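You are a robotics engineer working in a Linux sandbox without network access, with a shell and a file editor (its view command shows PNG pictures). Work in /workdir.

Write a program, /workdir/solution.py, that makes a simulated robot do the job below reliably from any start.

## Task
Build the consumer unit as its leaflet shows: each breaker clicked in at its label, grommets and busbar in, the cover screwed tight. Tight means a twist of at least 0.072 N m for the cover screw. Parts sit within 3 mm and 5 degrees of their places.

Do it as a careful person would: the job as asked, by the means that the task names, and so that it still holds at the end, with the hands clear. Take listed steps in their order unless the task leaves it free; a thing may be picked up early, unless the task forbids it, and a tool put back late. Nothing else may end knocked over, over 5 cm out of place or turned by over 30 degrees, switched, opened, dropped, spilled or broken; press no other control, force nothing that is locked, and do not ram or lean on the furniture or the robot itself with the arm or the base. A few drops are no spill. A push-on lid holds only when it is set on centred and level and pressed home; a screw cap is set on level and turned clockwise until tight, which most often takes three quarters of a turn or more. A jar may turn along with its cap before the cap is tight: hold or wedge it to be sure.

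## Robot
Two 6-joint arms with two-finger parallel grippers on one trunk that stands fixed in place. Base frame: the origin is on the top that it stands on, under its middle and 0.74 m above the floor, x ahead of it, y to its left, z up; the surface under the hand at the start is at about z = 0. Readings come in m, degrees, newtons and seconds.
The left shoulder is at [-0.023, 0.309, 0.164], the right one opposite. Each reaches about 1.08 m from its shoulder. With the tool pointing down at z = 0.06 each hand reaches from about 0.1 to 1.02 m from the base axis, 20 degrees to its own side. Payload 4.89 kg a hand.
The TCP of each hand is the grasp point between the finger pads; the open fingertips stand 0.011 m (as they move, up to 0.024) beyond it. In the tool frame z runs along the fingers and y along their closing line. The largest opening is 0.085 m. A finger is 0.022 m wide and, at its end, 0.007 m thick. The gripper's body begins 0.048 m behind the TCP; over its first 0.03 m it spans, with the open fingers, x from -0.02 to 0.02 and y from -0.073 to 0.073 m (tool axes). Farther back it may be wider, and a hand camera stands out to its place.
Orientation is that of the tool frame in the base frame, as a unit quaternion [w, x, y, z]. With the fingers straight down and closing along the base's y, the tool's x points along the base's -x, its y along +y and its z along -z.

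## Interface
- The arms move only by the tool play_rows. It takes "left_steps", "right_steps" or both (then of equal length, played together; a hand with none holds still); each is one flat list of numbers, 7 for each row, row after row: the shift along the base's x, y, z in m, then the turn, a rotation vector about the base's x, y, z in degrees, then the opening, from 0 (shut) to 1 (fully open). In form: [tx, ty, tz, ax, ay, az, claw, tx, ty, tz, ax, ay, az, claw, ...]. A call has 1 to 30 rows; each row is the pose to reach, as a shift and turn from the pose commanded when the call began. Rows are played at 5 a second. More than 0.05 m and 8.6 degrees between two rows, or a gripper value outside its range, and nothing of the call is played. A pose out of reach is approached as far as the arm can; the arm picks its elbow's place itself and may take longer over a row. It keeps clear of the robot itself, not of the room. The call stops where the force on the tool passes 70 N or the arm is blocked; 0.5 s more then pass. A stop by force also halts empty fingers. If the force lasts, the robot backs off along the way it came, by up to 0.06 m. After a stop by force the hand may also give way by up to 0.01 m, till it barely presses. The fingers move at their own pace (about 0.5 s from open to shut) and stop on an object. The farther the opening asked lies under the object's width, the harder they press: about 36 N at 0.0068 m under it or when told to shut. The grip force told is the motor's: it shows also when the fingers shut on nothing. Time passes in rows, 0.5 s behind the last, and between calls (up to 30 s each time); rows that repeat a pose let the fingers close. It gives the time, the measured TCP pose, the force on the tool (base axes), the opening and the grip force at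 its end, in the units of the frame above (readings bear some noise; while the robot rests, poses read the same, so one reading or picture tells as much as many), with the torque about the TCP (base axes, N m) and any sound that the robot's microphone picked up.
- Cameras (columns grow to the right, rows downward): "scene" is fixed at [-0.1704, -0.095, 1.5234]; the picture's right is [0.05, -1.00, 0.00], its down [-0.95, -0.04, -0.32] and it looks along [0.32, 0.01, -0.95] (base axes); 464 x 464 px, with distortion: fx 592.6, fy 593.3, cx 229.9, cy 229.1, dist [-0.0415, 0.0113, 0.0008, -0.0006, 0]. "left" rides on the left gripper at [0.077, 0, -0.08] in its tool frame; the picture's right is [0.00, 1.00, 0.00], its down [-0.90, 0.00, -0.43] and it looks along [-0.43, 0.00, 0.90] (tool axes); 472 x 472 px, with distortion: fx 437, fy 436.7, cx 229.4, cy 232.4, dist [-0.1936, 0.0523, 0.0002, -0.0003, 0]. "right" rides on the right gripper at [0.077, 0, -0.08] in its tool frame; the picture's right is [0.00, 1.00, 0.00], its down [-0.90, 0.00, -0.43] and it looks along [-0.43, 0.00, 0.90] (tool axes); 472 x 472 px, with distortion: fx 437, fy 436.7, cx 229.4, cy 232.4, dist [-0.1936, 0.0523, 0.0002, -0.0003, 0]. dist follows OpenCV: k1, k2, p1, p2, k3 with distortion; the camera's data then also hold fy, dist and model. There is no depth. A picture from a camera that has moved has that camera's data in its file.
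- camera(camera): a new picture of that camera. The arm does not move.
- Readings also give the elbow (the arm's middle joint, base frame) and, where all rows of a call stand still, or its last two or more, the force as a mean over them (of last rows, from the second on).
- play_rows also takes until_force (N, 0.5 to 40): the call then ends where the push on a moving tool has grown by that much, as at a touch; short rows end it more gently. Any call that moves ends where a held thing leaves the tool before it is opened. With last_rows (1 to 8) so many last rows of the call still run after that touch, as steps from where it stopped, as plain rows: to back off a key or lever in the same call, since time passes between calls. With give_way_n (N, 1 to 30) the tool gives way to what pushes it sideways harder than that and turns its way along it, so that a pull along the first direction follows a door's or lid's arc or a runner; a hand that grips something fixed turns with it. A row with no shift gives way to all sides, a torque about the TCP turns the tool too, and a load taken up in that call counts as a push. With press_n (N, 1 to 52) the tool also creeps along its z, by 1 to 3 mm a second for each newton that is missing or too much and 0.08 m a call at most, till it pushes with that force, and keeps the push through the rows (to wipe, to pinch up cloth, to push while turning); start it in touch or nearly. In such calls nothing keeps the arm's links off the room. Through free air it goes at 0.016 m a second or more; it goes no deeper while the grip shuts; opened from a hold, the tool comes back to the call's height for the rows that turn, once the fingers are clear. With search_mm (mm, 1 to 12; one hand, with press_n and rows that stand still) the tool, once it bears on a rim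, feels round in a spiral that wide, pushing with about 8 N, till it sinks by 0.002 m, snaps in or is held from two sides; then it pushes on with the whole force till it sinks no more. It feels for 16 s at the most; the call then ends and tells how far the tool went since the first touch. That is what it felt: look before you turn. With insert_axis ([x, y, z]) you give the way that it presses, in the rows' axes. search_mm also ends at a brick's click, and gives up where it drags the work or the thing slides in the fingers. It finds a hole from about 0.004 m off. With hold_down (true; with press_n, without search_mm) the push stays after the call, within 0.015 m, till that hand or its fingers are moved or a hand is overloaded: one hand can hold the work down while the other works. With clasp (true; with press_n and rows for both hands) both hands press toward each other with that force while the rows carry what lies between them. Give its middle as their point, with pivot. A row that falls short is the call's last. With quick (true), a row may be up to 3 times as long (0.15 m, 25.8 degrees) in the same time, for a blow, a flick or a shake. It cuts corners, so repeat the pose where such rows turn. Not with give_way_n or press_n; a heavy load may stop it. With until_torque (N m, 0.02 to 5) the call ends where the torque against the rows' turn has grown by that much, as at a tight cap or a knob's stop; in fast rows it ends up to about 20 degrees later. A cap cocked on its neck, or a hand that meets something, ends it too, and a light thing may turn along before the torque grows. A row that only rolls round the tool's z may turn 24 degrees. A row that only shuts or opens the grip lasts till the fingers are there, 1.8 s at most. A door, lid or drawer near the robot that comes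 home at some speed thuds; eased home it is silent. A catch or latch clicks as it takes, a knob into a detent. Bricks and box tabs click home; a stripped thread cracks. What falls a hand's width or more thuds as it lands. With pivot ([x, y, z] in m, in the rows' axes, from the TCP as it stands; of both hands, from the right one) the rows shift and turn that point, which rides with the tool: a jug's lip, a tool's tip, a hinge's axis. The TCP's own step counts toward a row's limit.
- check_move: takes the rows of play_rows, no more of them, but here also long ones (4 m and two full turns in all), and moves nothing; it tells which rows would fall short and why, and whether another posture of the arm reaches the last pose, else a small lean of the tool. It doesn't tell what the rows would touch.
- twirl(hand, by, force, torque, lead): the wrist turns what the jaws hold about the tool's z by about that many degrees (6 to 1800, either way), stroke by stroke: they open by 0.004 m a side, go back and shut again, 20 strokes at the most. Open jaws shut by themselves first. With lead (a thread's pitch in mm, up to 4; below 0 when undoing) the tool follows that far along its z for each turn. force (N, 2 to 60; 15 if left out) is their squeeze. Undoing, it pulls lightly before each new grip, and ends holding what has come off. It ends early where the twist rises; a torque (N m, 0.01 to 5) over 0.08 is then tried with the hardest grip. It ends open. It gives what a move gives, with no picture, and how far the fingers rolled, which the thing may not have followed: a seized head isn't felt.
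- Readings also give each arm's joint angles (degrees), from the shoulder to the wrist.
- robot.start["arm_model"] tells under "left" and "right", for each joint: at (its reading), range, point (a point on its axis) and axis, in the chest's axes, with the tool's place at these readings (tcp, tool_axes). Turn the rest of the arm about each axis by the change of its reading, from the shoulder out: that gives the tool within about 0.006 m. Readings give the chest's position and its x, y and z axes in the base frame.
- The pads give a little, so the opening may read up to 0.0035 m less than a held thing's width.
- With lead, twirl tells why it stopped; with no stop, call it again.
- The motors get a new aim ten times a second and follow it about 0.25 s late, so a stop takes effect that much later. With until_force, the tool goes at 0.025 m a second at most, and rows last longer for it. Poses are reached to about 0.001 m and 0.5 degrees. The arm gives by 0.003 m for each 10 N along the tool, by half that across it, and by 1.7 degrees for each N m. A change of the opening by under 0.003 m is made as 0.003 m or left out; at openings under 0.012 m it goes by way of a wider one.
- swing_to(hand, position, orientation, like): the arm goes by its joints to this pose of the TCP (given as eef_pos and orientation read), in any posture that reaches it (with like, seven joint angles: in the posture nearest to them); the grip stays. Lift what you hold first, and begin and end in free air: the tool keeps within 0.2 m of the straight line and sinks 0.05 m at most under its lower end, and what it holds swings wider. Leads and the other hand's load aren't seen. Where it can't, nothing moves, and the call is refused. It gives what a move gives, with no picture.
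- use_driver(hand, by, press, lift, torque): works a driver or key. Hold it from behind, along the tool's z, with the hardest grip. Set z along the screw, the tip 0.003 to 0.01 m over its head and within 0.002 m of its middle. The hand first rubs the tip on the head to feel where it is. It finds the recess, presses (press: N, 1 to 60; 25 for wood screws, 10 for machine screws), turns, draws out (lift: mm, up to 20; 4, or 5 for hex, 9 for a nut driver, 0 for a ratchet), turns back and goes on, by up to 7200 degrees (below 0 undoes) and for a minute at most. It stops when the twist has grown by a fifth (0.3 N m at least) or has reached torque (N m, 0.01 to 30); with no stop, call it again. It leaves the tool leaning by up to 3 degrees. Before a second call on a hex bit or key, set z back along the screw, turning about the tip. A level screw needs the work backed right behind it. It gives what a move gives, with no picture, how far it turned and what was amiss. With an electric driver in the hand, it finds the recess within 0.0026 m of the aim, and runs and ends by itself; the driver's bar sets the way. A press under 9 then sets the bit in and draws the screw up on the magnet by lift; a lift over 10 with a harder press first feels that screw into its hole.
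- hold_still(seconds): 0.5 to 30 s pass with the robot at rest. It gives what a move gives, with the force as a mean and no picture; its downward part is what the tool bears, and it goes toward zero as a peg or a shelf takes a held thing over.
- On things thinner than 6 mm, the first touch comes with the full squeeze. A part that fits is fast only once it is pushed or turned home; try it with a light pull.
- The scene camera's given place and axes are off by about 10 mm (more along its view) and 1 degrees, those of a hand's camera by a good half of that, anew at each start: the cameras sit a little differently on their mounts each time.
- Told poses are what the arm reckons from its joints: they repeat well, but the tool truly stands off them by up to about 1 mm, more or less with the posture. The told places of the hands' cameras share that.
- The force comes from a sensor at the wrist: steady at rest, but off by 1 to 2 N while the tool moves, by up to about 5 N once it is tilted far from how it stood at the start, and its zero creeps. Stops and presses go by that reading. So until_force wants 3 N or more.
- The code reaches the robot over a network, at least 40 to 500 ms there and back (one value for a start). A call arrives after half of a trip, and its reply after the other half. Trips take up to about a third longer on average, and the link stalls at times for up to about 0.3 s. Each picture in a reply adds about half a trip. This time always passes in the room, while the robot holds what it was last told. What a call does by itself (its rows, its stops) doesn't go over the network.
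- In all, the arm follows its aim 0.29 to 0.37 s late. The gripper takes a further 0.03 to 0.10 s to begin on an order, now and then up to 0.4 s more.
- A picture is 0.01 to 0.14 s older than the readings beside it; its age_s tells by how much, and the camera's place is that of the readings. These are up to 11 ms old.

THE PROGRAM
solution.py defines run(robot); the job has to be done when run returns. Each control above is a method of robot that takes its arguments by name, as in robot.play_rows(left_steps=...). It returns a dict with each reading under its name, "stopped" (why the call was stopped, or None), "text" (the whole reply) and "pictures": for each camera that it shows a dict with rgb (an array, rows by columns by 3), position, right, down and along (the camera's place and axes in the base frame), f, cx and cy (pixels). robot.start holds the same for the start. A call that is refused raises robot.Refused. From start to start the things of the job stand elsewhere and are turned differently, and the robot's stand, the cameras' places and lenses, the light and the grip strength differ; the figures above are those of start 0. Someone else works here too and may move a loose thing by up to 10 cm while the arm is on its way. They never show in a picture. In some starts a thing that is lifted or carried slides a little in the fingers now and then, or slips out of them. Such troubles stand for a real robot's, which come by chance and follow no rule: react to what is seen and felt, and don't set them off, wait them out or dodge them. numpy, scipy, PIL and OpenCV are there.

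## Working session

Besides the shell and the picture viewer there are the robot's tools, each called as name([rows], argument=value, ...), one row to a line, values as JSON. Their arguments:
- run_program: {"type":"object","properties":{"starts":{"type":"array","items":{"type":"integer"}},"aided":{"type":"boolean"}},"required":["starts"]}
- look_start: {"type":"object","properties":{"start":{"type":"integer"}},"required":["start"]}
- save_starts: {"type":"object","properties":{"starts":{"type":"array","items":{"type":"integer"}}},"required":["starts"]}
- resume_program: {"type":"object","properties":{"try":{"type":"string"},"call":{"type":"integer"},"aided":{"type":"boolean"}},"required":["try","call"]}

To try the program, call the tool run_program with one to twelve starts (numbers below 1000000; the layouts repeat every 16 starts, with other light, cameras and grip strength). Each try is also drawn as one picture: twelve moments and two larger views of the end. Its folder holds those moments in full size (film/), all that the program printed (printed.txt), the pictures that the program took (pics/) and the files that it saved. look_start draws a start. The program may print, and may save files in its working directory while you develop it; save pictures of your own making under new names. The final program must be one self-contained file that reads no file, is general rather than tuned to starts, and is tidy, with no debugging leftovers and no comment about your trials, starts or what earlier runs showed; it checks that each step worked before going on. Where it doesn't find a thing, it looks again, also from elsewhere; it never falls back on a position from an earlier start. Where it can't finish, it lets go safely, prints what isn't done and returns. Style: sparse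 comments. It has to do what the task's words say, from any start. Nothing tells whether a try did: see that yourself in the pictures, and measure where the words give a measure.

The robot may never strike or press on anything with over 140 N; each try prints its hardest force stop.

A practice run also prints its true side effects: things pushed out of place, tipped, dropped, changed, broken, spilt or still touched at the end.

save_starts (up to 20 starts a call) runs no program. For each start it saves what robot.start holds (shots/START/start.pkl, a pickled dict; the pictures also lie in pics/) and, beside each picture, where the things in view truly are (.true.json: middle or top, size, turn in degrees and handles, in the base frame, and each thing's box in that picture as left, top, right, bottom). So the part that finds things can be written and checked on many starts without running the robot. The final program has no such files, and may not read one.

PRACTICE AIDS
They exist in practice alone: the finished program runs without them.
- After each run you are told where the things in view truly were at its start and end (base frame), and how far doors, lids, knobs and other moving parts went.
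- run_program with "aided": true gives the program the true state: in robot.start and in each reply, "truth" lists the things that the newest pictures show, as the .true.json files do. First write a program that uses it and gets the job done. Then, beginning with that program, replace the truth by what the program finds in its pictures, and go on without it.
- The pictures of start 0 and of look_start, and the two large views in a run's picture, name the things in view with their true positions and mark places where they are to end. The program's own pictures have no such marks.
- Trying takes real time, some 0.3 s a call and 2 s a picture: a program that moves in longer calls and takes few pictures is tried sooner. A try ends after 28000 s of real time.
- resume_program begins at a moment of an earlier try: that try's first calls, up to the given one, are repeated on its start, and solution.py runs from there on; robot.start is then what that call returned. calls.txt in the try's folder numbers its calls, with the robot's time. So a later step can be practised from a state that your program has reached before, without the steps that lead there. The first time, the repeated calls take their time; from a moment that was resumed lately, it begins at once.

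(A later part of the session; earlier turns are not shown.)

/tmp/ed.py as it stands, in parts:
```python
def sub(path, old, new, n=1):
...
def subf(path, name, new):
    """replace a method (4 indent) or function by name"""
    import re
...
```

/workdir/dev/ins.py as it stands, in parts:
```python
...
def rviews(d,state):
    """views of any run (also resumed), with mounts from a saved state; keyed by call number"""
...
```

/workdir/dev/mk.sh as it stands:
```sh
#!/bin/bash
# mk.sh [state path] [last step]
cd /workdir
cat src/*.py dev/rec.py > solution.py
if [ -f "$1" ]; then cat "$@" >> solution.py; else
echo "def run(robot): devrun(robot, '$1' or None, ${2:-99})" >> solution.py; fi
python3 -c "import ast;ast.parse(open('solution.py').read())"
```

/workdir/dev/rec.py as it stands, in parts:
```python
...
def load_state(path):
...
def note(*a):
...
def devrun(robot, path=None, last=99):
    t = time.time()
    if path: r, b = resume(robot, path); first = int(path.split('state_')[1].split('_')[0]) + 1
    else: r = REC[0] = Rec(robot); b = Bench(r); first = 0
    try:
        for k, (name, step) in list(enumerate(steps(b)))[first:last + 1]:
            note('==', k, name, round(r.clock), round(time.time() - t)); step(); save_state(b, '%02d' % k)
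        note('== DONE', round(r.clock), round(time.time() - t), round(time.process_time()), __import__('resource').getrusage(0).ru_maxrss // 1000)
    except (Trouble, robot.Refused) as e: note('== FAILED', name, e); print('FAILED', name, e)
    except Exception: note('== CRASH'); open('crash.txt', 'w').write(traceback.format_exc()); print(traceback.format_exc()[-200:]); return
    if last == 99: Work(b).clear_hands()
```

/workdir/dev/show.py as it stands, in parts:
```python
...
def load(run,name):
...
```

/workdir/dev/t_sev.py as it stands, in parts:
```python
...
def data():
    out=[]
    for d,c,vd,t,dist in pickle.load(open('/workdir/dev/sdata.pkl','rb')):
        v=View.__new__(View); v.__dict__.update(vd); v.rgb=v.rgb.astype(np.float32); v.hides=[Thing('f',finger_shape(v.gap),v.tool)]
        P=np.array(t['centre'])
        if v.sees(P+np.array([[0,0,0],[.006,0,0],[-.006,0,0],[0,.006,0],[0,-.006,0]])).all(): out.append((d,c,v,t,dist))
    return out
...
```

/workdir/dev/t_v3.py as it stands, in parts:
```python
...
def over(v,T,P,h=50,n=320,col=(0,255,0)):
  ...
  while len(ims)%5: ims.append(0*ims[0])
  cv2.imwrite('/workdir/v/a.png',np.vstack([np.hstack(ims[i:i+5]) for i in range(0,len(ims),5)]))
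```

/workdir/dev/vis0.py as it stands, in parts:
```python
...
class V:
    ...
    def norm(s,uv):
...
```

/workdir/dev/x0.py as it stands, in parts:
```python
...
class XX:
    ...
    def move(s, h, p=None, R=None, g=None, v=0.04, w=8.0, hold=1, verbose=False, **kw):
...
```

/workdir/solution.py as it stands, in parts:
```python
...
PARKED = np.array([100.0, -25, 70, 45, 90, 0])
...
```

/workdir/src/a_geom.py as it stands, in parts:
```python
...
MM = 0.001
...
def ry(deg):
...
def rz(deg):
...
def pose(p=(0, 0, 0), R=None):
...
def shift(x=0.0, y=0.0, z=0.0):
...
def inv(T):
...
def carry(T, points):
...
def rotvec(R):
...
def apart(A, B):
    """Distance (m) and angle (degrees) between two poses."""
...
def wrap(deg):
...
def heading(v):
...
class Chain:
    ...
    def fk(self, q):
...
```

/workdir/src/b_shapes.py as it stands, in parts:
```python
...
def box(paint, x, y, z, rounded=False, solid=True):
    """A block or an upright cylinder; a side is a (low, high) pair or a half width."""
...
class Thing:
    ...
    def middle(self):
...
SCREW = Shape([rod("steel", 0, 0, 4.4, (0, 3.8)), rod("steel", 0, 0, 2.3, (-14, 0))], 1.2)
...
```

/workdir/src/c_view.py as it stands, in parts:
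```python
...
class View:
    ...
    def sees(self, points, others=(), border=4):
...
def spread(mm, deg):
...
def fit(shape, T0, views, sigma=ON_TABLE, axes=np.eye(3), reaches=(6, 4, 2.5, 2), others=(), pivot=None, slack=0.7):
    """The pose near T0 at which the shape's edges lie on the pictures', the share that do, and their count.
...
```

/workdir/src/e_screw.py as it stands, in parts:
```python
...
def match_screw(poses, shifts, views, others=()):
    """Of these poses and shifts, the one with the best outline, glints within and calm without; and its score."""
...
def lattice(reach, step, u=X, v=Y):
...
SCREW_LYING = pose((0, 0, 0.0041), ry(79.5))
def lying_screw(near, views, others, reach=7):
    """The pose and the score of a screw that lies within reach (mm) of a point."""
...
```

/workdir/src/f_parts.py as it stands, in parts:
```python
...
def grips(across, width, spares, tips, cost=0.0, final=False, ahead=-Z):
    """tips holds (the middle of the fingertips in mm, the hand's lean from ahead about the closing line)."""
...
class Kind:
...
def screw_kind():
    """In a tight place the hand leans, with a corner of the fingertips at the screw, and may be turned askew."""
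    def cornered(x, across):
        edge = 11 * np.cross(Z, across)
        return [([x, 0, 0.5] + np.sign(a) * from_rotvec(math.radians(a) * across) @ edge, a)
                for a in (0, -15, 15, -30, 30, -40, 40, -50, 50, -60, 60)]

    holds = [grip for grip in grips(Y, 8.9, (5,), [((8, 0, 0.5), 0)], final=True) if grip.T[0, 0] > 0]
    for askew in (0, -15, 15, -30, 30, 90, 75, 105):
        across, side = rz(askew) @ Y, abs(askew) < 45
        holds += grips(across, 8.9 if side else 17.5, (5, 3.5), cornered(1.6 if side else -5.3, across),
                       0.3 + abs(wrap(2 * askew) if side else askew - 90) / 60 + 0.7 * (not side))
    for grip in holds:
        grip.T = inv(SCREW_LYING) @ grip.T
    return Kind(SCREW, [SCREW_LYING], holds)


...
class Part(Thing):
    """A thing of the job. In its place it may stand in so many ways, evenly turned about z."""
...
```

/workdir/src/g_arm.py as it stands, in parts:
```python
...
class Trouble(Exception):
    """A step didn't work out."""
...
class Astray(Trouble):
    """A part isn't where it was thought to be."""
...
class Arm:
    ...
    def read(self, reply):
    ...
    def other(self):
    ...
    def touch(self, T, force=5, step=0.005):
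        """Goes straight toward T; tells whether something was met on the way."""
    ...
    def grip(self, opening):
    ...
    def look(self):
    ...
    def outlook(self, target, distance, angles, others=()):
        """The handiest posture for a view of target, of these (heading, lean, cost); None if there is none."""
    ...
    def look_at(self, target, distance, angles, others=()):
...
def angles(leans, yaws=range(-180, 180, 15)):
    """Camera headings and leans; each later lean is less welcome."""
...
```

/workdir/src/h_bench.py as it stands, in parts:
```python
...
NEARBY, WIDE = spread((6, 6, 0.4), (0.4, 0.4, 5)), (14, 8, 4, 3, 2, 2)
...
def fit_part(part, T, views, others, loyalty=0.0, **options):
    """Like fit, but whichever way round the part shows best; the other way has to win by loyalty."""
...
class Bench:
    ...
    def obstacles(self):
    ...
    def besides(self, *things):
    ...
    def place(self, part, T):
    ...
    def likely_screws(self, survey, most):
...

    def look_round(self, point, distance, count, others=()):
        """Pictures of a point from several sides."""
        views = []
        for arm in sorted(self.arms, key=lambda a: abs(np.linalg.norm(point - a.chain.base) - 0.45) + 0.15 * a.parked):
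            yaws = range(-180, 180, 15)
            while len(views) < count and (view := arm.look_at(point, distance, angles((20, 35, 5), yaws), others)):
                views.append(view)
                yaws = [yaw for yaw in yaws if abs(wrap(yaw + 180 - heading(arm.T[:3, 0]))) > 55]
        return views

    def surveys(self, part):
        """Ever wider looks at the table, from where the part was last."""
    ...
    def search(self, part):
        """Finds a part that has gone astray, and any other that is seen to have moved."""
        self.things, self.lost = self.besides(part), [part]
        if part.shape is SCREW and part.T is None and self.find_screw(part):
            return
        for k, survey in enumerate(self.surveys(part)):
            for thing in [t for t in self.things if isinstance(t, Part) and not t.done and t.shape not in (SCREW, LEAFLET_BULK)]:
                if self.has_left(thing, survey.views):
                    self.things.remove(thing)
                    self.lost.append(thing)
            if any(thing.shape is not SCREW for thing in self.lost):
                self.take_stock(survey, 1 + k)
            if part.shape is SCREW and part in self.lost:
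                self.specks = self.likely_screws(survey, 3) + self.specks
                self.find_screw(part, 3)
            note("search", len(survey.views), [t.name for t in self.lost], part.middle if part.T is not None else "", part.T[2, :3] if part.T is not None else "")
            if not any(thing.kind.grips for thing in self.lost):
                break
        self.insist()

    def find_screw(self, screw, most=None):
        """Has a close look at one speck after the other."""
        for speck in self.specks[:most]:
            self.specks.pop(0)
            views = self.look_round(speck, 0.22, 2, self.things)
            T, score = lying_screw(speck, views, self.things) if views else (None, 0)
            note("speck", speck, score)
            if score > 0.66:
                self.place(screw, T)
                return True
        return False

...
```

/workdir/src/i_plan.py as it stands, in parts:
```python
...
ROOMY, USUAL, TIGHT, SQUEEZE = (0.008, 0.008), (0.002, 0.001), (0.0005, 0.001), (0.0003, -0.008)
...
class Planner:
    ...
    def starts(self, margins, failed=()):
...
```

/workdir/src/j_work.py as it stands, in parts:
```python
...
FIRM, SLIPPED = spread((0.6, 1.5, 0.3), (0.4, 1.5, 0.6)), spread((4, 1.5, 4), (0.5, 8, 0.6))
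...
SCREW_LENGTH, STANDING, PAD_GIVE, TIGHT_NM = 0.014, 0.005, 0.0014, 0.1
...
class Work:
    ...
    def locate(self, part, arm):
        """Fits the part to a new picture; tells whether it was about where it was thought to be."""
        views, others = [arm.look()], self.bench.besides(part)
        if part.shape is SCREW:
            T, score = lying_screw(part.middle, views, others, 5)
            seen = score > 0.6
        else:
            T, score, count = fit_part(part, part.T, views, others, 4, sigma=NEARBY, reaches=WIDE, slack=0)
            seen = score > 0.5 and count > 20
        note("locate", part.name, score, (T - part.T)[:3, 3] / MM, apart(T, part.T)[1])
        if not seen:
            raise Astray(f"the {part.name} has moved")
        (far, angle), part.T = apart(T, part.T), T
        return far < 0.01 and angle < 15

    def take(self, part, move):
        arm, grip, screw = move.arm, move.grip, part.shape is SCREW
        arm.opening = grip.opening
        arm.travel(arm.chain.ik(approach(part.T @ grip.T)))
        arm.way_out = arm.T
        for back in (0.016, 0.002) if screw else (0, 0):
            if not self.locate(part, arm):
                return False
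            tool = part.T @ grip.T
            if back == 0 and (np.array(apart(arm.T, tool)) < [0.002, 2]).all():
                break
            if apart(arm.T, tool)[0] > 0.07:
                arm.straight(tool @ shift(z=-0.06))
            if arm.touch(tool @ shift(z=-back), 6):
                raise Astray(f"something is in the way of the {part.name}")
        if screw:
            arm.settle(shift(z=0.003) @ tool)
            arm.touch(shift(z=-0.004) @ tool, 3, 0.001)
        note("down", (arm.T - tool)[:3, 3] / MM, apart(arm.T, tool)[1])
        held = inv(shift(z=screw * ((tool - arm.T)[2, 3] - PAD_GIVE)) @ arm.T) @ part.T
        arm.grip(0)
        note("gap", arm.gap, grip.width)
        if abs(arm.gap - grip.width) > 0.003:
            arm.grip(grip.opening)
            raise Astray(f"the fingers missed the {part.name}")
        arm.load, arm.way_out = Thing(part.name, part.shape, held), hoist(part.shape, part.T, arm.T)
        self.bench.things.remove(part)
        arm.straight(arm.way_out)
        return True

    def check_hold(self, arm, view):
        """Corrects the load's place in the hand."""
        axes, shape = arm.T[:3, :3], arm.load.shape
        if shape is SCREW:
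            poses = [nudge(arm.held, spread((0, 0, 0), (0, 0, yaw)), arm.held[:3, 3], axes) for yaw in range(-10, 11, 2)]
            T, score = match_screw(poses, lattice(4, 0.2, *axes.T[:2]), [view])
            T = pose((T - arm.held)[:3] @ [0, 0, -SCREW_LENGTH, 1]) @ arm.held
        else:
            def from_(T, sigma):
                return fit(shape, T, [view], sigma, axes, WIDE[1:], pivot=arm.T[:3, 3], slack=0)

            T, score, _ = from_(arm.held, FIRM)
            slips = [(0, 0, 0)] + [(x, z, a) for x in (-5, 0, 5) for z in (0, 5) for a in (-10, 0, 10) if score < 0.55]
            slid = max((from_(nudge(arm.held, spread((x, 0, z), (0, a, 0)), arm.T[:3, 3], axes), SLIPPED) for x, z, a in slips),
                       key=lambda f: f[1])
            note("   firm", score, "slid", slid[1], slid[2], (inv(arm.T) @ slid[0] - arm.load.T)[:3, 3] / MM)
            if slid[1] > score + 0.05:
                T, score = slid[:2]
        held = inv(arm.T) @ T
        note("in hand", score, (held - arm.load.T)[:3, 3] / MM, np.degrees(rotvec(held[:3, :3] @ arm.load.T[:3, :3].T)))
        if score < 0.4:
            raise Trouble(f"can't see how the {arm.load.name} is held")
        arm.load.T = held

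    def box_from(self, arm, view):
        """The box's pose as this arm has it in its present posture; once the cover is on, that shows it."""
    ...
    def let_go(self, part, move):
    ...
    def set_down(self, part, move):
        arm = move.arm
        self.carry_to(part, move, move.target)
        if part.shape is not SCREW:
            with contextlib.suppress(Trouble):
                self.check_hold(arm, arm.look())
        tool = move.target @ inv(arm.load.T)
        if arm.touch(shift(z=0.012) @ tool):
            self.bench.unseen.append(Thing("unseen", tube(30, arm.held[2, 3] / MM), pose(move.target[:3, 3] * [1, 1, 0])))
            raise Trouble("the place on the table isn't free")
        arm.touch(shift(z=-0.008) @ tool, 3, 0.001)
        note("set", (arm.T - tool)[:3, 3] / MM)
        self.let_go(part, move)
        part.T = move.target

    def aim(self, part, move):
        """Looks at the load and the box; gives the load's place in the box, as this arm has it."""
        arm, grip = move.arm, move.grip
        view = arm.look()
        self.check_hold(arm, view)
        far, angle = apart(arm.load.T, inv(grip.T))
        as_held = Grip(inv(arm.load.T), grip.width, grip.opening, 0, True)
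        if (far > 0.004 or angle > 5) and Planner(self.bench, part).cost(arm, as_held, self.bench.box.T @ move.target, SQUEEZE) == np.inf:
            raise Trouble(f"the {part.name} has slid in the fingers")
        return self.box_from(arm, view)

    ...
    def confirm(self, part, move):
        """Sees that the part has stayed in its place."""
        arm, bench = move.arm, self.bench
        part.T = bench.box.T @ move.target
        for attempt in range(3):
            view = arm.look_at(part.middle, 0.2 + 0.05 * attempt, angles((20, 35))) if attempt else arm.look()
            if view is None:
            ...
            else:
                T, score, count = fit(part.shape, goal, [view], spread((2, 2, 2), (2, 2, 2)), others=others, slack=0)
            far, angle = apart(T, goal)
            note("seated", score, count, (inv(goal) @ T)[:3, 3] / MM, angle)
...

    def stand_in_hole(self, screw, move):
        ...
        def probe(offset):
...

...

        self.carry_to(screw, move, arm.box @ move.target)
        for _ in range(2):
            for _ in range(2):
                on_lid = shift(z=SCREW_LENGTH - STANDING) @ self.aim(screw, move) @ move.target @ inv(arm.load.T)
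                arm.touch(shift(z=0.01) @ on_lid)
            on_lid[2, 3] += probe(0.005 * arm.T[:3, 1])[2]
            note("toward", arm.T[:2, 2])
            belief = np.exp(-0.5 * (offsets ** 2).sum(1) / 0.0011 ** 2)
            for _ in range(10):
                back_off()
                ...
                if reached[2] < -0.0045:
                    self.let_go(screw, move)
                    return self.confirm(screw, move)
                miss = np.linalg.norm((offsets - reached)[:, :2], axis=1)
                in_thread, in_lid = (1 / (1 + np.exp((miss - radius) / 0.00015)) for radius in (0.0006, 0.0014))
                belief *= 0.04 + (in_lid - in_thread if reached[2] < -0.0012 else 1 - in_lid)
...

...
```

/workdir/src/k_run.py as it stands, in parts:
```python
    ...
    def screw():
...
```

```bash
cd /workdir; export OMP_NUM_THREADS=1 OPENBLAS_NUM_THREADS=1; cat > /tmp/f4.py <<'EOF'
exec(open('/tmp/ed.py').read())
subf('src/e_screw.py','lying_screw','''def lying_screw(near, views, others, reach, yaws=range(0, 360, 8)):
    """The pose and the score of a screw that lies within reach (mm) of a point."""
    def turned(point, headings):
        rest = pose(-carry(SCREW_LYING, SCREW.centre) * [1, 1, 0]) @ SCREW_LYING
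        return [pose(point * [1, 1, 0], rz(yaw)) @ rest for yaw in headings]

    T, _ = match_screw(turned(near, yaws), lattice(reach, 0.6), views, others)
    yaws = heading(T[:3, 2]) + np.arange(-9, 10, 1.5)
    return match_screw(turned(carry(T, SCREW.centre), yaws), lattice(1, 0.2), views, others)
''')
subf('src/e_screw.py','lattice','''def lattice(reach, step):
    ticks = np.arange(-reach, reach + step / 2, step) * MM
    return np.array([(x, y, 0) for x in ticks for y in ticks])
''')
sub('src/f_parts.py','''    for askew in (0, -15, 15, -30, 30, 90, 75, 105):
        across, side = rz(askew) @ Y, abs(askew) < 45
        holds += grips(across, 8.9 if side else 17.5, (5, 3.5), cornered(1.6 if side else -5.3, across),
                       0.3 + abs(wrap(2 * askew) if side else askew - 90) / 60 + 0.7 * (not side))
''','''    for askew in range(-75, 91, 15):
        across, (x, width, spares) = rz(askew) @ Y, (1.6, 8.9, (5, 3.5)) if abs(askew) < 45 else (-4.5, 4.6, (11,))
        holds += grips(across, width, spares, cornered(x, across), 0.3 + abs(askew) / 30)
''')
subf('src/h_bench.py','look_round','''    def look_round(self, point, distance, count, others=()):
        """Pictures of a point from several sides."""
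        views = []
        arms = sorted(self.arms, key=lambda a: abs(np.linalg.norm(point - a.chain.base) - 0.45) + 0.15 * a.parked)
        for farther, arm in itertools.product((0, 0.1), arms):
            yaws = range(-180, 180, 15)
            while len(views) < count and (view := arm.look_at(point, distance + farther, angles((20, 35, 5, 50), yaws), others)):
                views.append(view)
                yaws = [yaw for yaw in yaws if abs(wrap(yaw + 180 - heading(arm.T[:3, 0]))) > 55]
        return views
''')
sub('src/h_bench.py','''        if part.shape is SCREW and part.T is None and self.find_screw(part):
            return
''','''        if part.shape is SCREW and self.find_screw(part, self.specks if part.T is None else [part.middle]):
            return
''')
sub('src/h_bench.py','''                self.specks = self.likely_screws(survey, 3) + self.specks
                self.find_screw(part, 3)
''','''                self.find_screw(part, self.likely_screws(survey, 3))
''')
subf('src/h_bench.py','find_screw','''    def find_screw(self, screw, specks):
        """Has a close look at one speck after the other."""
        for speck in specks:
            self.specks = [p for p in self.specks if np.linalg.norm(p - speck) > 0.008]
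            views = self.look_round(speck, 0.22, 2, self.things)
            T, score = lying_screw(speck, views, self.things, 12) if views else (None, 0)
            note("speck", speck, score)
            if score > 0.66:
                self.place(screw, T)
                return True
        return False
''')
subf('src/j_work.py','locate','''    def locate(self, part, arm, close):
        """Fits the part to a new picture; tells whether it was about where it was thought to be."""
        views, others = [arm.look()], self.bench.besides(part)
        if part.shape is SCREW:
            T, score = lying_screw(part.middle, views, others, 6, heading(part.T[:3, 2]) + np.arange(-16, 17, 8))
            seen = score > max(0.6, lying_screw(part.middle, views, others, 6)[1] - 0.08)
            hidden = views[0].sees(carry(part.T, SCREW.points), others).mean() < 0.5
        else:
            T, score, count = fit_part(part, part.T, views, others, 4, sigma=NEARBY, reaches=WIDE, slack=0)
            seen, hidden = score > (0.41 if close else 0.48), count < 20
        note("locate", part.name, score, (T - part.T)[:3, 3] / MM, apart(T, part.T)[1], "hidden" if hidden else "")
        if hidden:
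            return True
        if not seen:
            raise Astray(f"the {part.name} has moved")
        (far, angle), part.T = apart(T, part.T), T
        return far < 0.01 and angle < 15
''')
sub('src/j_work.py','''        for back in (0.016, 0.002) if screw else (0, 0):
            if not self.locate(part, arm):
''','''        for close, back in enumerate((0.016, 0.002) if screw else (0, 0)):
            if not self.locate(part, arm, close):
''')
sub('src/j_work.py','''        if abs(arm.gap - grip.width) > 0.003:
''','''        if arm.gap < 0.003 or (abs(arm.gap - grip.width) > 0.003 and (move.final or not screw)):
''')
subf('src/j_work.py','check_hold','''    def check_hold(self, arm, view):
        """Corrects the load's place in the hand."""
        def fitted(T, sigma):
            return fit(arm.load.shape, T, [view], sigma, arm.T[:3, :3], WIDE[1:], pivot=arm.T[:3, 3], slack=0)[:2]

        T, score = fitted(arm.held, FIRM)
        slips = [(0, 0, 0)] + [(x, z, a) for x in (-5, 0, 5) for z in (0, 5) for a in (-10, 0, 10) if score < 0.55]
        slid = max((fitted(arm.T @ pose((x * MM, 0, z * MM), ry(a)) @ arm.load.T, SLIPPED) for x, z, a in slips), key=lambda f: f[1])
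        note("   firm", score, "slid", slid[1], (inv(arm.T) @ slid[0] - arm.load.T)[:3, 3] / MM)
        if slid[1] > score + 0.05:
            T, score = slid
        held = inv(arm.T) @ T
        note("in hand", score, (held - arm.load.T)[:3, 3] / MM, np.degrees(rotvec(held[:3, :3] @ arm.load.T[:3, :3].T)))
        if score < 0.4:
            raise Trouble(f"can't see how the {arm.load.name} is held")
        arm.load.T = held
''')
sub('src/j_work.py','''        self.let_go(part, move)
        part.T = move.target
''','''        self.let_go(part, move)
        part.T = move.target
        if part.shape is SCREW:
            self.bench.search(part)
''')
sub('src/j_work.py','''            if part.shape is SCREW:
                T, score = match_screw([goal], lattice(2, 0.4, Z, view.T[:3, 0]), [view])
                count = 50
            else:
                T, score, count = fit(part.shape, goal, [view], spread((2, 2, 2), (2, 2, 2)), others=others, slack=0)
''','''            T, score, count = fit(part.shape, goal, [view], spread((2, 2, 2), (2, 2, 2)), others=others, slack=0)
''')
sub('src/j_work.py','''            for _ in range(2):
                on_lid = shift(z=SCREW_LENGTH - STANDING) @ self.aim(screw, move) @ move.target @ inv(arm.load.T)
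                arm.touch(shift(z=0.01) @ on_lid)
            on_lid[2, 3] += probe(0.005 * arm.T[:3, 1])[2]
            note("toward", arm.T[:2, 2])
''','''            for _ in range(2):
                on_lid = shift(z=SCREW_LENGTH - STANDING) @ self.box_from(arm, arm.look()) @ move.target @ inv(arm.load.T)
                arm.touch(shift(z=0.01) @ on_lid @ shift(y=0.005))
            if not arm.touch(shift(z=-0.007) @ on_lid @ shift(y=0.005), 3, 0.001):
                raise Trouble("the screw's tip doesn't meet the cover")
            note("level", (arm.T - on_lid)[2, 3] / MM, "toward", arm.T[:2, 2])
            on_lid[2, 3] = arm.T[2, 3]
''')
sub('src/j_work.py','''                    self.let_go(screw, move)
                    return self.confirm(screw, move)
''','''                    self.let_go(screw, move)
                    screw.T, screw.done = self.bench.box.T @ move.target, True
                    return
''')
sub('src/j_work.py','SQUEEZE) == np.inf:','SQUEEZE) == np.inf:')
EOF
python3 /tmp/f4.py; cd dev; cat > t_hard.py <<'EOF'
from ins import *
b=load_state(glob.glob('/workdir/runs/023_start10/state_13*')[0])
W=Work(b); base=b.arms[0].chain.base
for a in b.arms: a.q=PARKED.copy(); a.T=a.chain.fk(a.q); a.gap=.085
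rest=pose(-carry(SCREW_LYING,SCREW.centre)*[1,1,0])@SCREW_LYING
for p in ((.071,.319),(.054,.337),(.06,.36),(.08,.27)):
  P=np.array([*p,.003]); print(p,'r',np.linalg.norm((P-base)[:2]).round(3),[[a.outlook(P,d,angles((20,35,5,50)),b.things) is not None for d in (.22,.32)] for a in b.arms])
  for yaw in range(0,180,30):
    s=Part('screw',24); s.T=pose(P*[1,1,0],rz(yaw))@rest; b.things.append(s); t=time.time()
    o=[]
    for m in (USUAL,SQUEEZE):
        st=Planner(b,s).starts(m)
        def desc(c,arm,g):
            T=s.T@g.T; ask=wrap(2*(heading(T[:3,1])-yaw-90))/2
            return f'{arm.name[0]} c{c:.1f} askew{ask:.0f} lean{math.degrees(math.acos(-T[2,2])):.0f}'
        o.append(f'{len(st)}: '+', '.join(desc(*x) for x in st[:2]))
    print('   ',yaw,' | '.join(o),round(time.time()-t,1)); b.things.remove(s)
EOF
python3 t_hard.py
```

```text
(0.071, 0.319) r 0.101 [[True, True], [True, True]]
    0 10: l c2.4 askew-45 lean60, l c2.7 askew-60 lean60 | 29: l c2.2 askew-30 lean60, r c2.3 askew-30 lean50 1.5
    30 9: l c2.5 askew60 lean50, l c2.7 askew60 lean40 | 27: l c2.3 askew15 lean50, l c2.5 askew45 lean40 1.5
    60 8: l c1.9 askew30 lean50, l c2.0 askew45 lean60 | 24: l c1.9 askew30 lean50, l c2.0 askew45 lean60 1.3
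    90 5: l c0.9 askew0 lean50, l c1.2 askew0 lean50 | 25: l c0.9 askew0 lean50, l c1.1 askew0 lean60 1.4
    120 4: l c1.3 askew-15 lean60, l c1.6 askew-15 lean60 | 27: l c1.0 askew0 lean60, l c1.3 askew0 lean60 1.4
    150 8: l c1.9 askew-30 lean60, l c2.0 askew-45 lean60 | 22: l c1.4 askew0 lean60, l c1.6 askew-15 lean60 1.4
(0.054, 0.337) r 0.083 [[True, True], [True, True]]
    0 0:  | 0:  1.2
    30 0:  | 0:  1.2
    60 0:  | 0:  1.1
    90 0:  | 0:  1.1
    120 0:  | 0:  1.2
    150 0:  | 0:  1.1
(0.06, 0.36) r 0.06 [[False, False], [False, False]]
    0 0:  | 0:  1.0
    30 0:  | 0:  1.1
    60 0:  | 0:  1.0
    90 0:  | 0:  1.1
    120 0:  | 0:  1.0
    150 0:  | 0:  1.2
(0.08, 0.27) r 0.151 [[True, True], [True, True]]
    0 114: r c0.5 askew0 lean30, r c0.5 askew0 lean30 | 178: r c0.5 askew0 lean30, r c0.5 askew0 lean30 3.0
    30 103: l c0.3 askew0 lean50, l c0.6 askew0 lean50 | 142: l c0.3 askew0 lean50, l c0.6 askew0 lean50 2.9
    60 106: l c0.3 askew0 lean30, l c0.3 askew0 lean30 | 143: l c0.3 askew0 lean30, l c0.3 askew0 lean30 2.9
    90 119: l c0.3 askew0 lean30, l c0.3 askew0 lean30 | 157: l c0.3 askew0 lean30, l c0.3 askew0 lean30 2.9
    120 127: l c0.3 askew0 lean30, l c0.3 askew0 lean40 | 161: l c0.3 askew0 lean30, l c0.3 askew0 lean40 2.9
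    150 121: l c0.3 askew0 lean50, r c0.5 askew0 lean50 | 161: l c0.3 askew0 lean50, r c0.5 askew0 lean50 3.0
```

```bash
cd /workdir; python3 - <<'EOF'
exec(open('/tmp/ed.py').read())
sub('dev/rec.py',"""    if path: r, b = resume""","""    if path and ',' in path:
        def off(p):
            b = load_state(glob.glob('/workdir/runs/' + p)[0])
            return sum(np.linalg.norm(a.T[:3, 3] - robot.start[a.name + '_eef_pos']) for a in b.arms)
        path = min(path.split(','), key=off)
    if path: r, b = resume""")
EOF
ls runs/023_start10/state_13* runs/022_start0/state_13* runs/023_start4/state_13*; dev/mk.sh '023_start10/state_13*,022_start0/state_13*,023_start4/state_13*' 15
```

```text
runs/022_start0/state_13_344.pkl
runs/023_start10/state_13_329.pkl
runs/023_start4/state_13_354.pkl
```

resume_program(try="023_start10", call=329, aided=true)

```text
start 10: the program crashed; ended at 704 s after 0 calls; force stops 0; side effects: none; picture: runs/024_start10/film.png
truly, at the start (base frame, m): comb busbar middle [0.16, -0.05, 0.014], turned 83.0 degrees; cable grommet middle [0.12, 0.23, 0.015], turned 90.0 degrees; cable grommet middle [0.11, 0.147, 0.015], turned 113.0 degrees; cable grommet middle [0.247, 0.092, 0.015], turned -47.0 degrees; consumer unit cover middle [0.341, 0.286, 0.013], turned -90.0 degrees; main switch middle [0.09, -0.161, 0.018], turned -116.0 degrees; earth leakage breaker middle [0.252, -0.164, 0.041], turned -163.0 degrees; hob breaker middle [0.387, -0.206, 0.041], turned -110.0 degrees; socket breaker middle [0.396, -0.415, 0.041], turned -59.0 degrees; fan breaker middle [0.342, -0.299, 0.041], turned -92.0 degrees; lighting breaker middle [0.266, -0.253, 0.041], turned -101.0 degrees; blanking piece middle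 [0.266, -0.397, 0.036], turned -78.0 degrees; electric cross screwdriver middle [0.482, -0.29, 0.159], turned -84.0 degrees; way bar (green end pushed in: it drives in; red: o middle [0.478, -0.291, 0.108], slid to 0.005 (shut -0.005, open 0.005); consumer unit leaflet middle [0.561, 0.027, 0.133], turned -89.0 degrees; electric cross screwdriver shaft middle [0.483, -0.29, 0.055], turned to 0.0 degrees (shut 0.0, open 360.0)
truly, at the end (base frame, m): cable grommet middle [0.429, -0.075, 0.067], turned 90.0 degrees; cable grommet middle [0.429, -0.015, 0.067], turned 90.0 degrees; cable grommet middle [0.428, 0.046, 0.067], turned -90.0 degrees; consumer unit cover middle [0.355, -0.015, 0.09], turned -90.0 degrees; main switch middle [0.355, 0.057, 0.058], turned -90.0 degrees; earth leakage breaker middle [0.355, 0.021, 0.058], turned -90.0 degrees; oven breaker middle [0.355, -0.006, 0.058], turned -90.0 degrees; hob breaker middle [0.355, -0.024, 0.058], turned -90.0 degrees; socket breaker middle [0.355, -0.042, 0.058], turned -90.0 degrees; fan breaker middle [0.355, -0.06, 0.058], turned -90.0 degrees; lighting breaker middle [0.355, -0.078, 0.058], turned -90.0 degrees; blanking piece middle [0.355, -0.096, 0.053], turned 90.0 degrees; cover screw middle [0.158, 0.333, 0.004], turned 148.0 degrees; consumer unit leaflet middle [0.561, 0.027, 0.133], turned -89.0 degrees; electric cross screwdriver middle [0.482, -0.29, 0.159], turned -84.0 degrees; way bar (green end pushed in: it drives in; red: o middle [0.478, -0.291, 0.108], slid to 0.005 (shut -0.005, open 0.005)
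truly, parts that move: way bar (green end pushed in: it drives in; red: o slides from -5 (shut) to 5 (open) mm: 5 at the start, 5 to 5 on the way, 5 at the end; electric cross screwdriver shaft turns from 0 (shut) to 360 (open) degrees: 0 at the start, 0 to 0 on the way, 0 at the end
Traceback (most recent call last):
  File "solution.py", line 2164, in run
    def run(robot): devrun(robot, '023_start10/state_13*,022_start0/state_13*,023_start4/state_13*' or None, 15)
                    ~~~~~~^^^^^^^^^^^^^^^^^^^^^^^^^^^^^^^^^^^^^^^^^^^^^^^^^^^^^^^^^^^^^^^^^^^^^^^^^^^^^^^^^^^^^^
  File "solution.py", line 2155, in devrun
    if path: r, b = resume(robot, path); first = int(path.split('state_')[1].split('_')[0]) + 1
                                                 ~~~^^^^^^^^^^^^^^^^^^^^^^^^^^^^^^^^^^^^^^^
ValueError: invalid literal for int() with base 10: '13*'
```

resume_program(try="022_start0", call=344, aided=true)

```text
start 0: the program crashed; ended at 812 s after 0 calls; force stops 0; side effects: none; picture: runs/025_start0/film.png
truly, at the start (base frame, m): comb busbar middle [0.121, 0.03, 0.014], turned 97.0 degrees; cable grommet middle [0.248, 0.208, 0.015], turned -46.0 degrees; cable grommet middle [0.084, 0.134, 0.015], turned -62.0 degrees; cable grommet middle [0.175, 0.102, 0.015], turned 36.0 degrees; consumer unit cover middle [0.376, 0.268, 0.013], turned -92.0 degrees; main switch middle [0.485, -0.407, 0.018], turned 166.0 degrees; earth leakage breaker middle [0.183, -0.152, 0.018], turned 86.0 degrees; oven breaker middle [0.184, -0.325, 0.041], turned -94.0 degrees; hob breaker middle [0.436, -0.18, 0.041], turned -83.0 degrees; socket breaker middle [0.371, -0.32, 0.041], turned -82.0 degrees; fan breaker middle [0.188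, -0.236, 0.041], turned -96.0 degrees; lighting breaker middle [0.303, -0.24, 0.041], turned -104.0 degrees; blanking piece middle [0.235, -0.376, 0.036], turned -106.0 degrees; electric cross screwdriver middle [0.492, -0.271, 0.159], turned -72.0 degrees; consumer unit leaflet middle [0.6, 0.086, 0.133], turned -86.0 degrees; way bar (green end pushed in: it drives in; red: o middle [0.488, -0.273, 0.108], slid to 0.005 (shut -0.005, open 0.005)
truly, at the end (base frame, m): cable grommet middle [0.429, -0.015, 0.067], turned 90.0 degrees; cable grommet middle [0.429, 0.045, 0.067], turned -90.0 degrees; cable grommet middle [0.429, -0.075, 0.067], turned -90.0 degrees; consumer unit cover middle [0.355, -0.014, 0.09], turned -90.0 degrees; main switch middle [0.355, 0.057, 0.058], turned -90.0 degrees; earth leakage breaker middle [0.355, 0.021, 0.058], turned -90.0 degrees; oven breaker middle [0.355, -0.006, 0.058], turned -90.0 degrees; hob breaker middle [0.355, -0.024, 0.058], turned -90.0 degrees; socket breaker middle [0.355, -0.042, 0.058], turned -90.0 degrees; fan breaker middle [0.355, -0.06, 0.058], turned -90.0 degrees; lighting breaker middle [0.355, -0.078, 0.058], turned -90.0 degrees; blanking piece middle [0.355, -0.096, 0.053], turned 90.0 degrees; cover screw middle [0.131, 0.235, 0.003], turned 109.0 degrees; consumer unit leaflet middle [0.6, 0.086, 0.133], turned -86.0 degrees; electric cross screwdriver middle [0.492, -0.271, 0.159], turned -72.0 degrees; way bar (green end pushed in: it drives in; red: o middle [0.488, -0.273, 0.108], slid to 0.005 (shut -0.005, open 0.005)
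truly, parts that move: way bar (green end pushed in: it drives in; red: o slides from -5 (shut) to 5 (open) mm: 5 at the start, 5 to 5 on the way, 5 at the end; electric cross screwdriver shaft turns from 0 (shut) to 360 (open) degrees: 0 at the start, 0 to 0 on the way, 0 at the end
Traceback (most recent call last):
  File "solution.py", line 2164, in run
    def run(robot): devrun(robot, '023_start10/state_13*,022_start0/state_13*,023_start4/state_13*' or None, 15)
                    ~~~~~~^^^^^^^^^^^^^^^^^^^^^^^^^^^^^^^^^^^^^^^^^^^^^^^^^^^^^^^^^^^^^^^^^^^^^^^^^^^^^^^^^^^^^^
  File "solution.py", line 2155, in devrun
    if path: r, b = resume(robot, path); first = int(path.split('state_')[1].split('_')[0]) + 1
                                                 ~~~^^^^^^^^^^^^^^^^^^^^^^^^^^^^^^^^^^^^^^^
ValueError: invalid literal for int() with base 10: '13*'
```

```bash
cd /workdir; sed -i "s/int(path.split('state_')\[1\].split('_')\[0\]) + 1/int(path.split('state_')[1][:2]) + 1/" dev/rec.py; dev/mk.sh '023_start10/state_13*,022_start0/state_13*,023_start4/state_13*' 15
```

```text
(no output)
```

resume_program(try="023_start10", call=329, aided=true)

```text
start 10: the program ran to its end; ended at 1023 s after 138 calls; force stops 0; side effects: none; picture: runs/026_start10/film.png
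truly, at the start (base frame, m): comb busbar middle [0.16, -0.05, 0.014], turned 83.0 degrees; cable grommet middle [0.12, 0.23, 0.015], turned 90.0 degrees; cable grommet middle [0.11, 0.147, 0.015], turned 113.0 degrees; cable grommet middle [0.247, 0.092, 0.015], turned -47.0 degrees; consumer unit cover middle [0.341, 0.286, 0.013], turned -90.0 degrees; main switch middle [0.09, -0.161, 0.018], turned -116.0 degrees; earth leakage breaker middle [0.252, -0.164, 0.041], turned -163.0 degrees; hob breaker middle [0.387, -0.206, 0.041], turned -110.0 degrees; socket breaker middle [0.396, -0.415, 0.041], turned -59.0 degrees; fan breaker middle [0.342, -0.299, 0.041], turned -92.0 degrees; lighting breaker middle [0.266, -0.253, 0.041], turned -101.0 degrees; blanking piece middle [0.266, -0.397, 0.036], turned -78.0 degrees; electric cross screwdriver middle [0.482, -0.29, 0.159], turned -84.0 degrees; way bar (green end pushed in: it drives in; red: o middle [0.478, -0.291, 0.108], slid to 0.005 (shut -0.005, open 0.005); consumer unit leaflet middle [0.561, 0.027, 0.133], turned -89.0 degrees; electric cross screwdriver shaft middle [0.483, -0.29, 0.055], turned to 0.0 degrees (shut 0.0, open 360.0)
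truly, at the end (base frame, m): cable grommet middle [0.429, -0.075, 0.067], turned 90.0 degrees; cable grommet middle [0.429, -0.015, 0.067], turned 90.0 degrees; cable grommet middle [0.428, 0.046, 0.067], turned -90.0 degrees; consumer unit cover middle [0.355, -0.015, 0.09], turned -90.0 degrees; main switch middle [0.355, 0.057, 0.058], turned -90.0 degrees; earth leakage breaker middle [0.355, 0.021, 0.058], turned -90.0 degrees; oven breaker middle [0.355, -0.006, 0.058], turned -90.0 degrees; hob breaker middle [0.355, -0.024, 0.058], turned -90.0 degrees; socket breaker middle [0.355, -0.042, 0.058], turned -90.0 degrees; fan breaker middle [0.355, -0.06, 0.058], turned -90.0 degrees; lighting breaker middle [0.355, -0.078, 0.058], turned -90.0 degrees; blanking piece middle [0.355, -0.096, 0.053], turned 90.0 degrees; cover screw middle [0.355, 0.089, 0.086], turned 43.0 degrees; cover screw middle [0.355, -0.119, 0.086], turned -107.0 degrees; way bar (green end pushed in: it drives in; red: o middle [0.478, -0.291, 0.108], slid to 0.005 (shut -0.005, open 0.005); electric cross screwdriver middle [0.482, -0.29, 0.159], turned -84.0 degrees
truly, parts that move: way bar (green end pushed in: it drives in; red: o slides from -5 (shut) to 5 (open) mm: 5 at the start, 5 to 5 on the way, 5 at the end; electric cross screwdriver shaft turns from 0 (shut) to 360 (open) degrees: 0 at the start, 0 to 0 on the way, 0 at the end
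```

resume_program(try="022_start0", call=344, aided=true)

```text
start 0: the program ran to its end; ended at 1339 s after 195 calls; force stops 0; side effects: none; picture: runs/027_start0/film.png
truly, at the start (base frame, m): comb busbar middle [0.121, 0.03, 0.014], turned 97.0 degrees; cable grommet middle [0.248, 0.208, 0.015], turned -46.0 degrees; cable grommet middle [0.084, 0.134, 0.015], turned -62.0 degrees; cable grommet middle [0.175, 0.102, 0.015], turned 36.0 degrees; consumer unit cover middle [0.376, 0.268, 0.013], turned -92.0 degrees; main switch middle [0.485, -0.407, 0.018], turned 166.0 degrees; earth leakage breaker middle [0.183, -0.152, 0.018], turned 86.0 degrees; oven breaker middle [0.184, -0.325, 0.041], turned -94.0 degrees; hob breaker middle [0.436, -0.18, 0.041], turned -83.0 degrees; socket breaker middle [0.371, -0.32, 0.041], turned -82.0 degrees; fan breaker middle [0.188, -0.236, 0.041], turned -96.0 degrees; lighting breaker middle [0.303, -0.24, 0.041], turned -104.0 degrees; blanking piece middle [0.235, -0.376, 0.036], turned -106.0 degrees; electric cross screwdriver middle [0.492, -0.271, 0.159], turned -72.0 degrees; consumer unit leaflet middle [0.6, 0.086, 0.133], turned -86.0 degrees; way bar (green end pushed in: it drives in; red: o middle [0.488, -0.273, 0.108], slid to 0.005 (shut -0.005, open 0.005)
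truly, at the end (base frame, m): cable grommet middle [0.429, -0.015, 0.067], turned 90.0 degrees; cable grommet middle [0.429, 0.045, 0.067], turned -90.0 degrees; cable grommet middle [0.429, -0.075, 0.067], turned -90.0 degrees; consumer unit cover middle [0.355, -0.014, 0.09], turned -90.0 degrees; main switch middle [0.355, 0.057, 0.058], turned -90.0 degrees; earth leakage breaker middle [0.355, 0.021, 0.058], turned -90.0 degrees; oven breaker middle [0.355, -0.006, 0.058], turned -90.0 degrees; hob breaker middle [0.355, -0.024, 0.058], turned -90.0 degrees; socket breaker middle [0.355, -0.042, 0.058], turned -90.0 degrees; fan breaker middle [0.355, -0.06, 0.058], turned -90.0 degrees; lighting breaker middle [0.355, -0.078, 0.058], turned -90.0 degrees; blanking piece middle [0.355, -0.096, 0.053], turned 90.0 degrees; cover screw middle [0.355, 0.089, 0.086], turned 28.0 degrees; cover screw middle [0.355, -0.119, 0.086], turned -72.0 degrees; way bar (green end pushed in: it drives in; red: o middle [0.488, -0.273, 0.108], slid to 0.005 (shut -0.005, open 0.005); electric cross screwdriver middle [0.492, -0.271, 0.159], turned -72.0 degrees
truly, parts that move: way bar (green end pushed in: it drives in; red: o slides from -5 (shut) to 5 (open) mm: 5 at the start, 5 to 5 on the way, 5 at the end
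```

```bash
cd /workdir; for d in runs/026* runs/027*; do echo $d; cut -c1-120 $d/notes.txt; cat $d/crash.txt 2>/dev/null; done
```

```text
runs/026_start10
329 == 14 screw 1 0 0
335 speck [0.07, 0.32, 0.0] 0.82
335 plan screw left False 3.4 0.64
338 locate screw 0.86 [1.8, -0.2, 0.0] 0.0 
341 locate screw 0.86 [-0.01, -1.24, 0.0] 3.5 
347 down [-0.78, -0.62, -1.3] 0.37
348 gap 0.0041 0.0046
353 set [-0.27, -0.04, 0.3]
359 speck [0.32, 0.21, 0.0] 0.84
359 plan screw left True 0.99 1.0
361 locate screw 0.88 [-2.2, 1.8, 0.0] 0.0 
364 locate screw 0.84 [1.89, -1.69, 0.0] 1.5 
369 down [0.18, -0.1, -1.06] 0.34
370 gap 0.0088 0.0089
373 box 0.78 324.4 [1.51, -0.91, -0.29]
375 box 0.76 358.4 [1.66, -0.87, -0.25]
377 level 0.0882 toward [-0.01, -0.98]
380 probe [0.0, 0.0] [-0.16, 0.1, -0.1]
386 probe [1.2, -0.8] [1.34, -1.0, -0.2]
389 probe [1.0, 1.2] [1.64, 0.8, 0.0]
392 probe [-1.0, -1.4] [-0.66, -1.3, 0.1]
395 probe [-0.6, 1.6] [-0.4, 1.1, -8.8]
397 == 15 screw 2 857 96
403 speck [0.16, 0.33, 0.0] 0.86
403 plan screw left False -0.13 0.87
407 locate screw 0.83 [-0.14, -0.68, 0.0] 1.5 
410 locate screw 0.83 [0.0, -1.8, 0.0] 0.0 
416 down [0.14, 0.24, -1.26] 0.49
417 gap 0.0092 0.0089
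422 set [-0.12, 0.15, 0.34]
428 speck [0.32, 0.21, 0.0] 0.84
428 plan screw right True 1.1 1.0
432 locate screw 0.89 [-2.57, -1.95, 0.0] 6.5 
435 locate screw 0.81 [-0.16, 0.2, 0.0] 0.5 
438 down [-0.77, -0.02, -1.96] 0.12
439 gap 0.0088 0.0089
442 box 0.75 258.8 [1.33, -1.48, -0.42]
444 box 0.72 294.2 [1.74, -1.76, -0.49]
446 level 0.31 toward [-0.01, 0.98]
452 probe [0.0, 0.0] [-0.87, 0.45, 0.1]
456 probe [0.8, -0.4] [0.8, -0.1, -3.1]
462 probe [0.4, -0.8] [0.43, -0.55, -0.4]
465 probe [1.2, 0.8] [1.4, 1.3, -9.0]
467 == DONE 1023 188 23 128
runs/027_start0
344 == 14 screw 1 0 0
351 speck [0.17, 0.47, 0.0] 0.77
351 plan screw left False 7.0 0.64
355 locate screw 0.77 [-3.2, 3.0, 0.0] 11.5 
357 TROUBLE the left hand fell short
358 plan screw right False 7.83 0.64
362 locate screw 0.76 [2.2, -3.4, 0.0] 8.0 
364 TROUBLE the right hand fell short
365 plan screw left False 7.15 0.5
369 locate screw 0.84 [0.17, -0.17, 0.0] 19.0 
370 plan screw left False 6.07 0.64
372 locate screw 0.72 [-0.01, 1.53, 0.0] 12.5 
374 TROUBLE the left hand fell short
375 plan screw right False 6.73 0.64
379 locate screw 0.77 [2.2, -1.8, 0.0] 0.0 
381 TROUBLE the right hand fell short
382 plan screw right False 6.59 0.97
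385 locate screw 0.79 [-0.76, 2.44, 0.0] 6.5 
387 TROUBLE the right hand fell short
388 plan screw left False 6.89 0.5
392 locate screw 0.84 [-1.27, -1.61, 0.0] 12.5 
395 locate screw 0.76 [-2.77, 1.8, 0.0] 9.5 
401 TROUBLE the left hand fell short
402 plan screw right False 7.36 0.77
405 locate screw 0.74 [3.4, 0.0, 0.0] 3.5 
407 TROUBLE the right hand fell short
408 plan screw right False 7.21 0.64
410 locate screw 0.76 [0.0, -2.4, 0.0] 0.0 
413 locate screw 0.8 [-0.24, 1.39, 0.0] 3.0 
414 TROUBLE the right hand fell short
415 plan screw left False 7.03 0.5
419 locate screw 0.8 [-0.58, -0.92, 0.0] 19.0 
420 plan screw right False 5.71 0.64
424 locate screw 0.78 [-0.38, 0.13, 0.0] 22.0 
425 plan screw right False 7.36 0.77
428 locate screw 0.85 [3.7, -2.5, 0.0] 14.5 
431 locate screw 0.79 [-0.85, 1.61, 0.0] 23.5 
432 plan screw left False 2.66 0.87
437 locate screw 0.84 [-4.8, 2.6, 0.0] 13.0 
440 locate screw 0.91 [-1.04, -0.08, 0.0] 4.5 
444 down [0.05, 0.34, -0.96] 0.25
445 gap 0.0097 0.0089
451 set [0.28, -0.29, 0.64]
457 speck [0.38, 0.18, 0.0] 0.8
457 plan screw left True 1.46 1.0
459 locate screw 0.87 [-0.52, -0.35, 0.0] 1.5 
462 locate screw 0.96 [0.08, 0.85, 0.0] 1.5 
468 down [-0.81, 0.05, -1.06] 0.34
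469 gap 0.0087 0.0089
472 box 0.76 310.6 [-0.1, -1.34, -0.61]
474 box 0.73 351.4 [-0.42, -1.17, -0.6]
476 level -0.76 toward [0.01, -0.98]
480 probe [0.0, 0.0] [0.02, -0.02, 0.0]
486 probe [-1.0, 1.2] [-0.28, 0.88, 0.1]
492 probe [-0.8, -1.4] [-0.38, -1.72, 0.0]
498 probe [1.6, -0.2] [1.8, -0.3, -3.0]
501 probe [1.6, 0.6] [1.42, 0.28, -2.9]
507 probe [1.4, -0.8] [2.4, -1.2, -8.4]
509 == 15 screw 2 1264 213
513 speck [0.13, 0.24, 0.0] 0.75
513 plan screw right True 1.08 1.0
516 locate screw 0.81 [2.0, -1.2, 0.0] 0.0 
519 locate screw 0.89 [-0.3, -0.32, 0.0] 1.5 
525 down [0.01, -0.03, -1.46] 0.26
526 gap 0.0087 0.0089
529 box 0.73 279.2 [-0.79, -1.46, -0.28]
531 box 0.71 329.2 [-0.6, -1.39, -0.17]
533 level 0.0131 toward [-0.01, 0.98]
537 probe [0.0, 0.0] [0.7, -0.2, -8.6]
539 == DONE 1339 251 36 128
```

```bash
cd /workdir; export OMP_NUM_THREADS=1 OPENBLAS_NUM_THREADS=1; sed -n '/^35[3-8] /p;/^36[1-4] /p;/^37[1-4] /p' runs/027_start0/log.txt | cut -c1-420; cd dev; cat > /tmp/t.py <<'EOF'
import sys; sys.path.insert(0,'/workdir/dev')
from t_v3 import *
b,V=rviews('027_start0','022_start0/state_13*')
print([(t.name,t.middle.round(3).tolist(),(t.shape.half[0]).round(3).tolist()) for t in b.obstacles() if t.name in('foreign','unseen','holder','rack')],b.area)
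ims=[]
for c in sorted(V)[:20]:
    v=V[c]; P=np.array([.176,.471,.003]); T,sc=lying_screw(P,[v],[],6)
    im=over(v,T,P,40,300); cv2.putText(im,f'{c} {heading(T[:3,2]):.0f} {sc:.2f}',(5,20),0,.6,(0,255,255),2); ims.append(im)
while len(ims)%5: ims.append(0*ims[0])
cv2.imwrite('/workdir/v/a.png',np.vstack([np.hstack(ims[i:i+5]) for i in range(0,len(ims),5)]))
EOF
python3 /tmp/t.py
```

```text
353 847.5 play_rows right 2 {} [-0.1057, -0.2489, 0.5845] [0.0, -0.4, 0.7] 0.0849 
354 852.6 play_rows left 20 {} [0.264, 0.3626, 0.1306] [-1.0, 0.0, 0.6] 0.0265 
355 852.6 camera left 0 {'camera': 'left'}    taken
356 855.8 play_rows left 7 {} [0.2017, 0.4203, 0.0633] [-1.0, 0.5, 0.8] 0.0265 
357 858.0 play_rows left 10 {'until_force': 6} [0.1929, 0.4371, 0.0482] [-0.8, 0.2, 0.8] 0.0265 
358 861.7 play_rows left 14 {} [0.2641, 0.362, 0.1308] [-1.3, 1.2, 0.3] 0.0265 
361 877.9 play_rows right 12 {} [0.238, 0.3505, 0.1302] [2.0, -0.4, 1.5] 0.0265 
362 877.9 camera right 0 {'camera': 'right'}    taken
363 881.1 play_rows right 7 {} [0.2101, 0.4213, 0.0626] [1.5, -1.0, 1.9] 0.0265 
364 883.9 play_rows right 10 {'until_force': 6} [0.1925, 0.4471, 0.0386] [1.1, -0.8, 1.1] 0.0265 
371 909.3 play_rows left 3 {} [0.2628, 0.3633, 0.1299] [-0.6, 0.2, 0.6] 0.0265 
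372 909.3 camera left 0 {'camera': 'left'}    taken
373 912.4 play_rows left 7 {} [0.2029, 0.4193, 0.0633] [-1.1, 0.3, 1.1] 0.0265 
374 914.8 play_rows left 10 {'until_force': 6} [0.1937, 0.4381, 0.0463] [-1.0, 0.7, 1.0] 0.0265 
[('rack', [0.209, 0.08, 0.009], [0.17, 0.016, 0.007]), ('holder', [0.214, 0.326, 0.008], [0.04, 0.014, 0.008]), ('foreign', [0.63, -0.558, 0.042], [0.044, 0.041, 0.012]), ('foreign', [0.318, 0.536, 0.042], [0.066, 0.095, 0.012]), ('unseen', [1.105, 0.0, 0.21], [0.395, 1.5, 0.21]), ('unseen', [0.83, -1.299, 0.035], [0.67, 0.701, 0.035]), ('unseen', [0.97, -1.279, 0.138], [0.53, 0.721, 0.138]), ('unseen', [0.0, -1.374, 0.1], [1.5, 0.626, 0.1]), ('unseen', [0.83, 1.301, 0.035], [0.67, 0.699, 0.035]), ('unseen', [0.97, 1.281, 0.138], [0.53, 0.719, 0.138]), ('unseen', [0.0, 1.376, 0.1], [1.5, 0.624, 0.1])] [[-0.06       -0.59871807]
 [ 0.67        0.60128193]]
```

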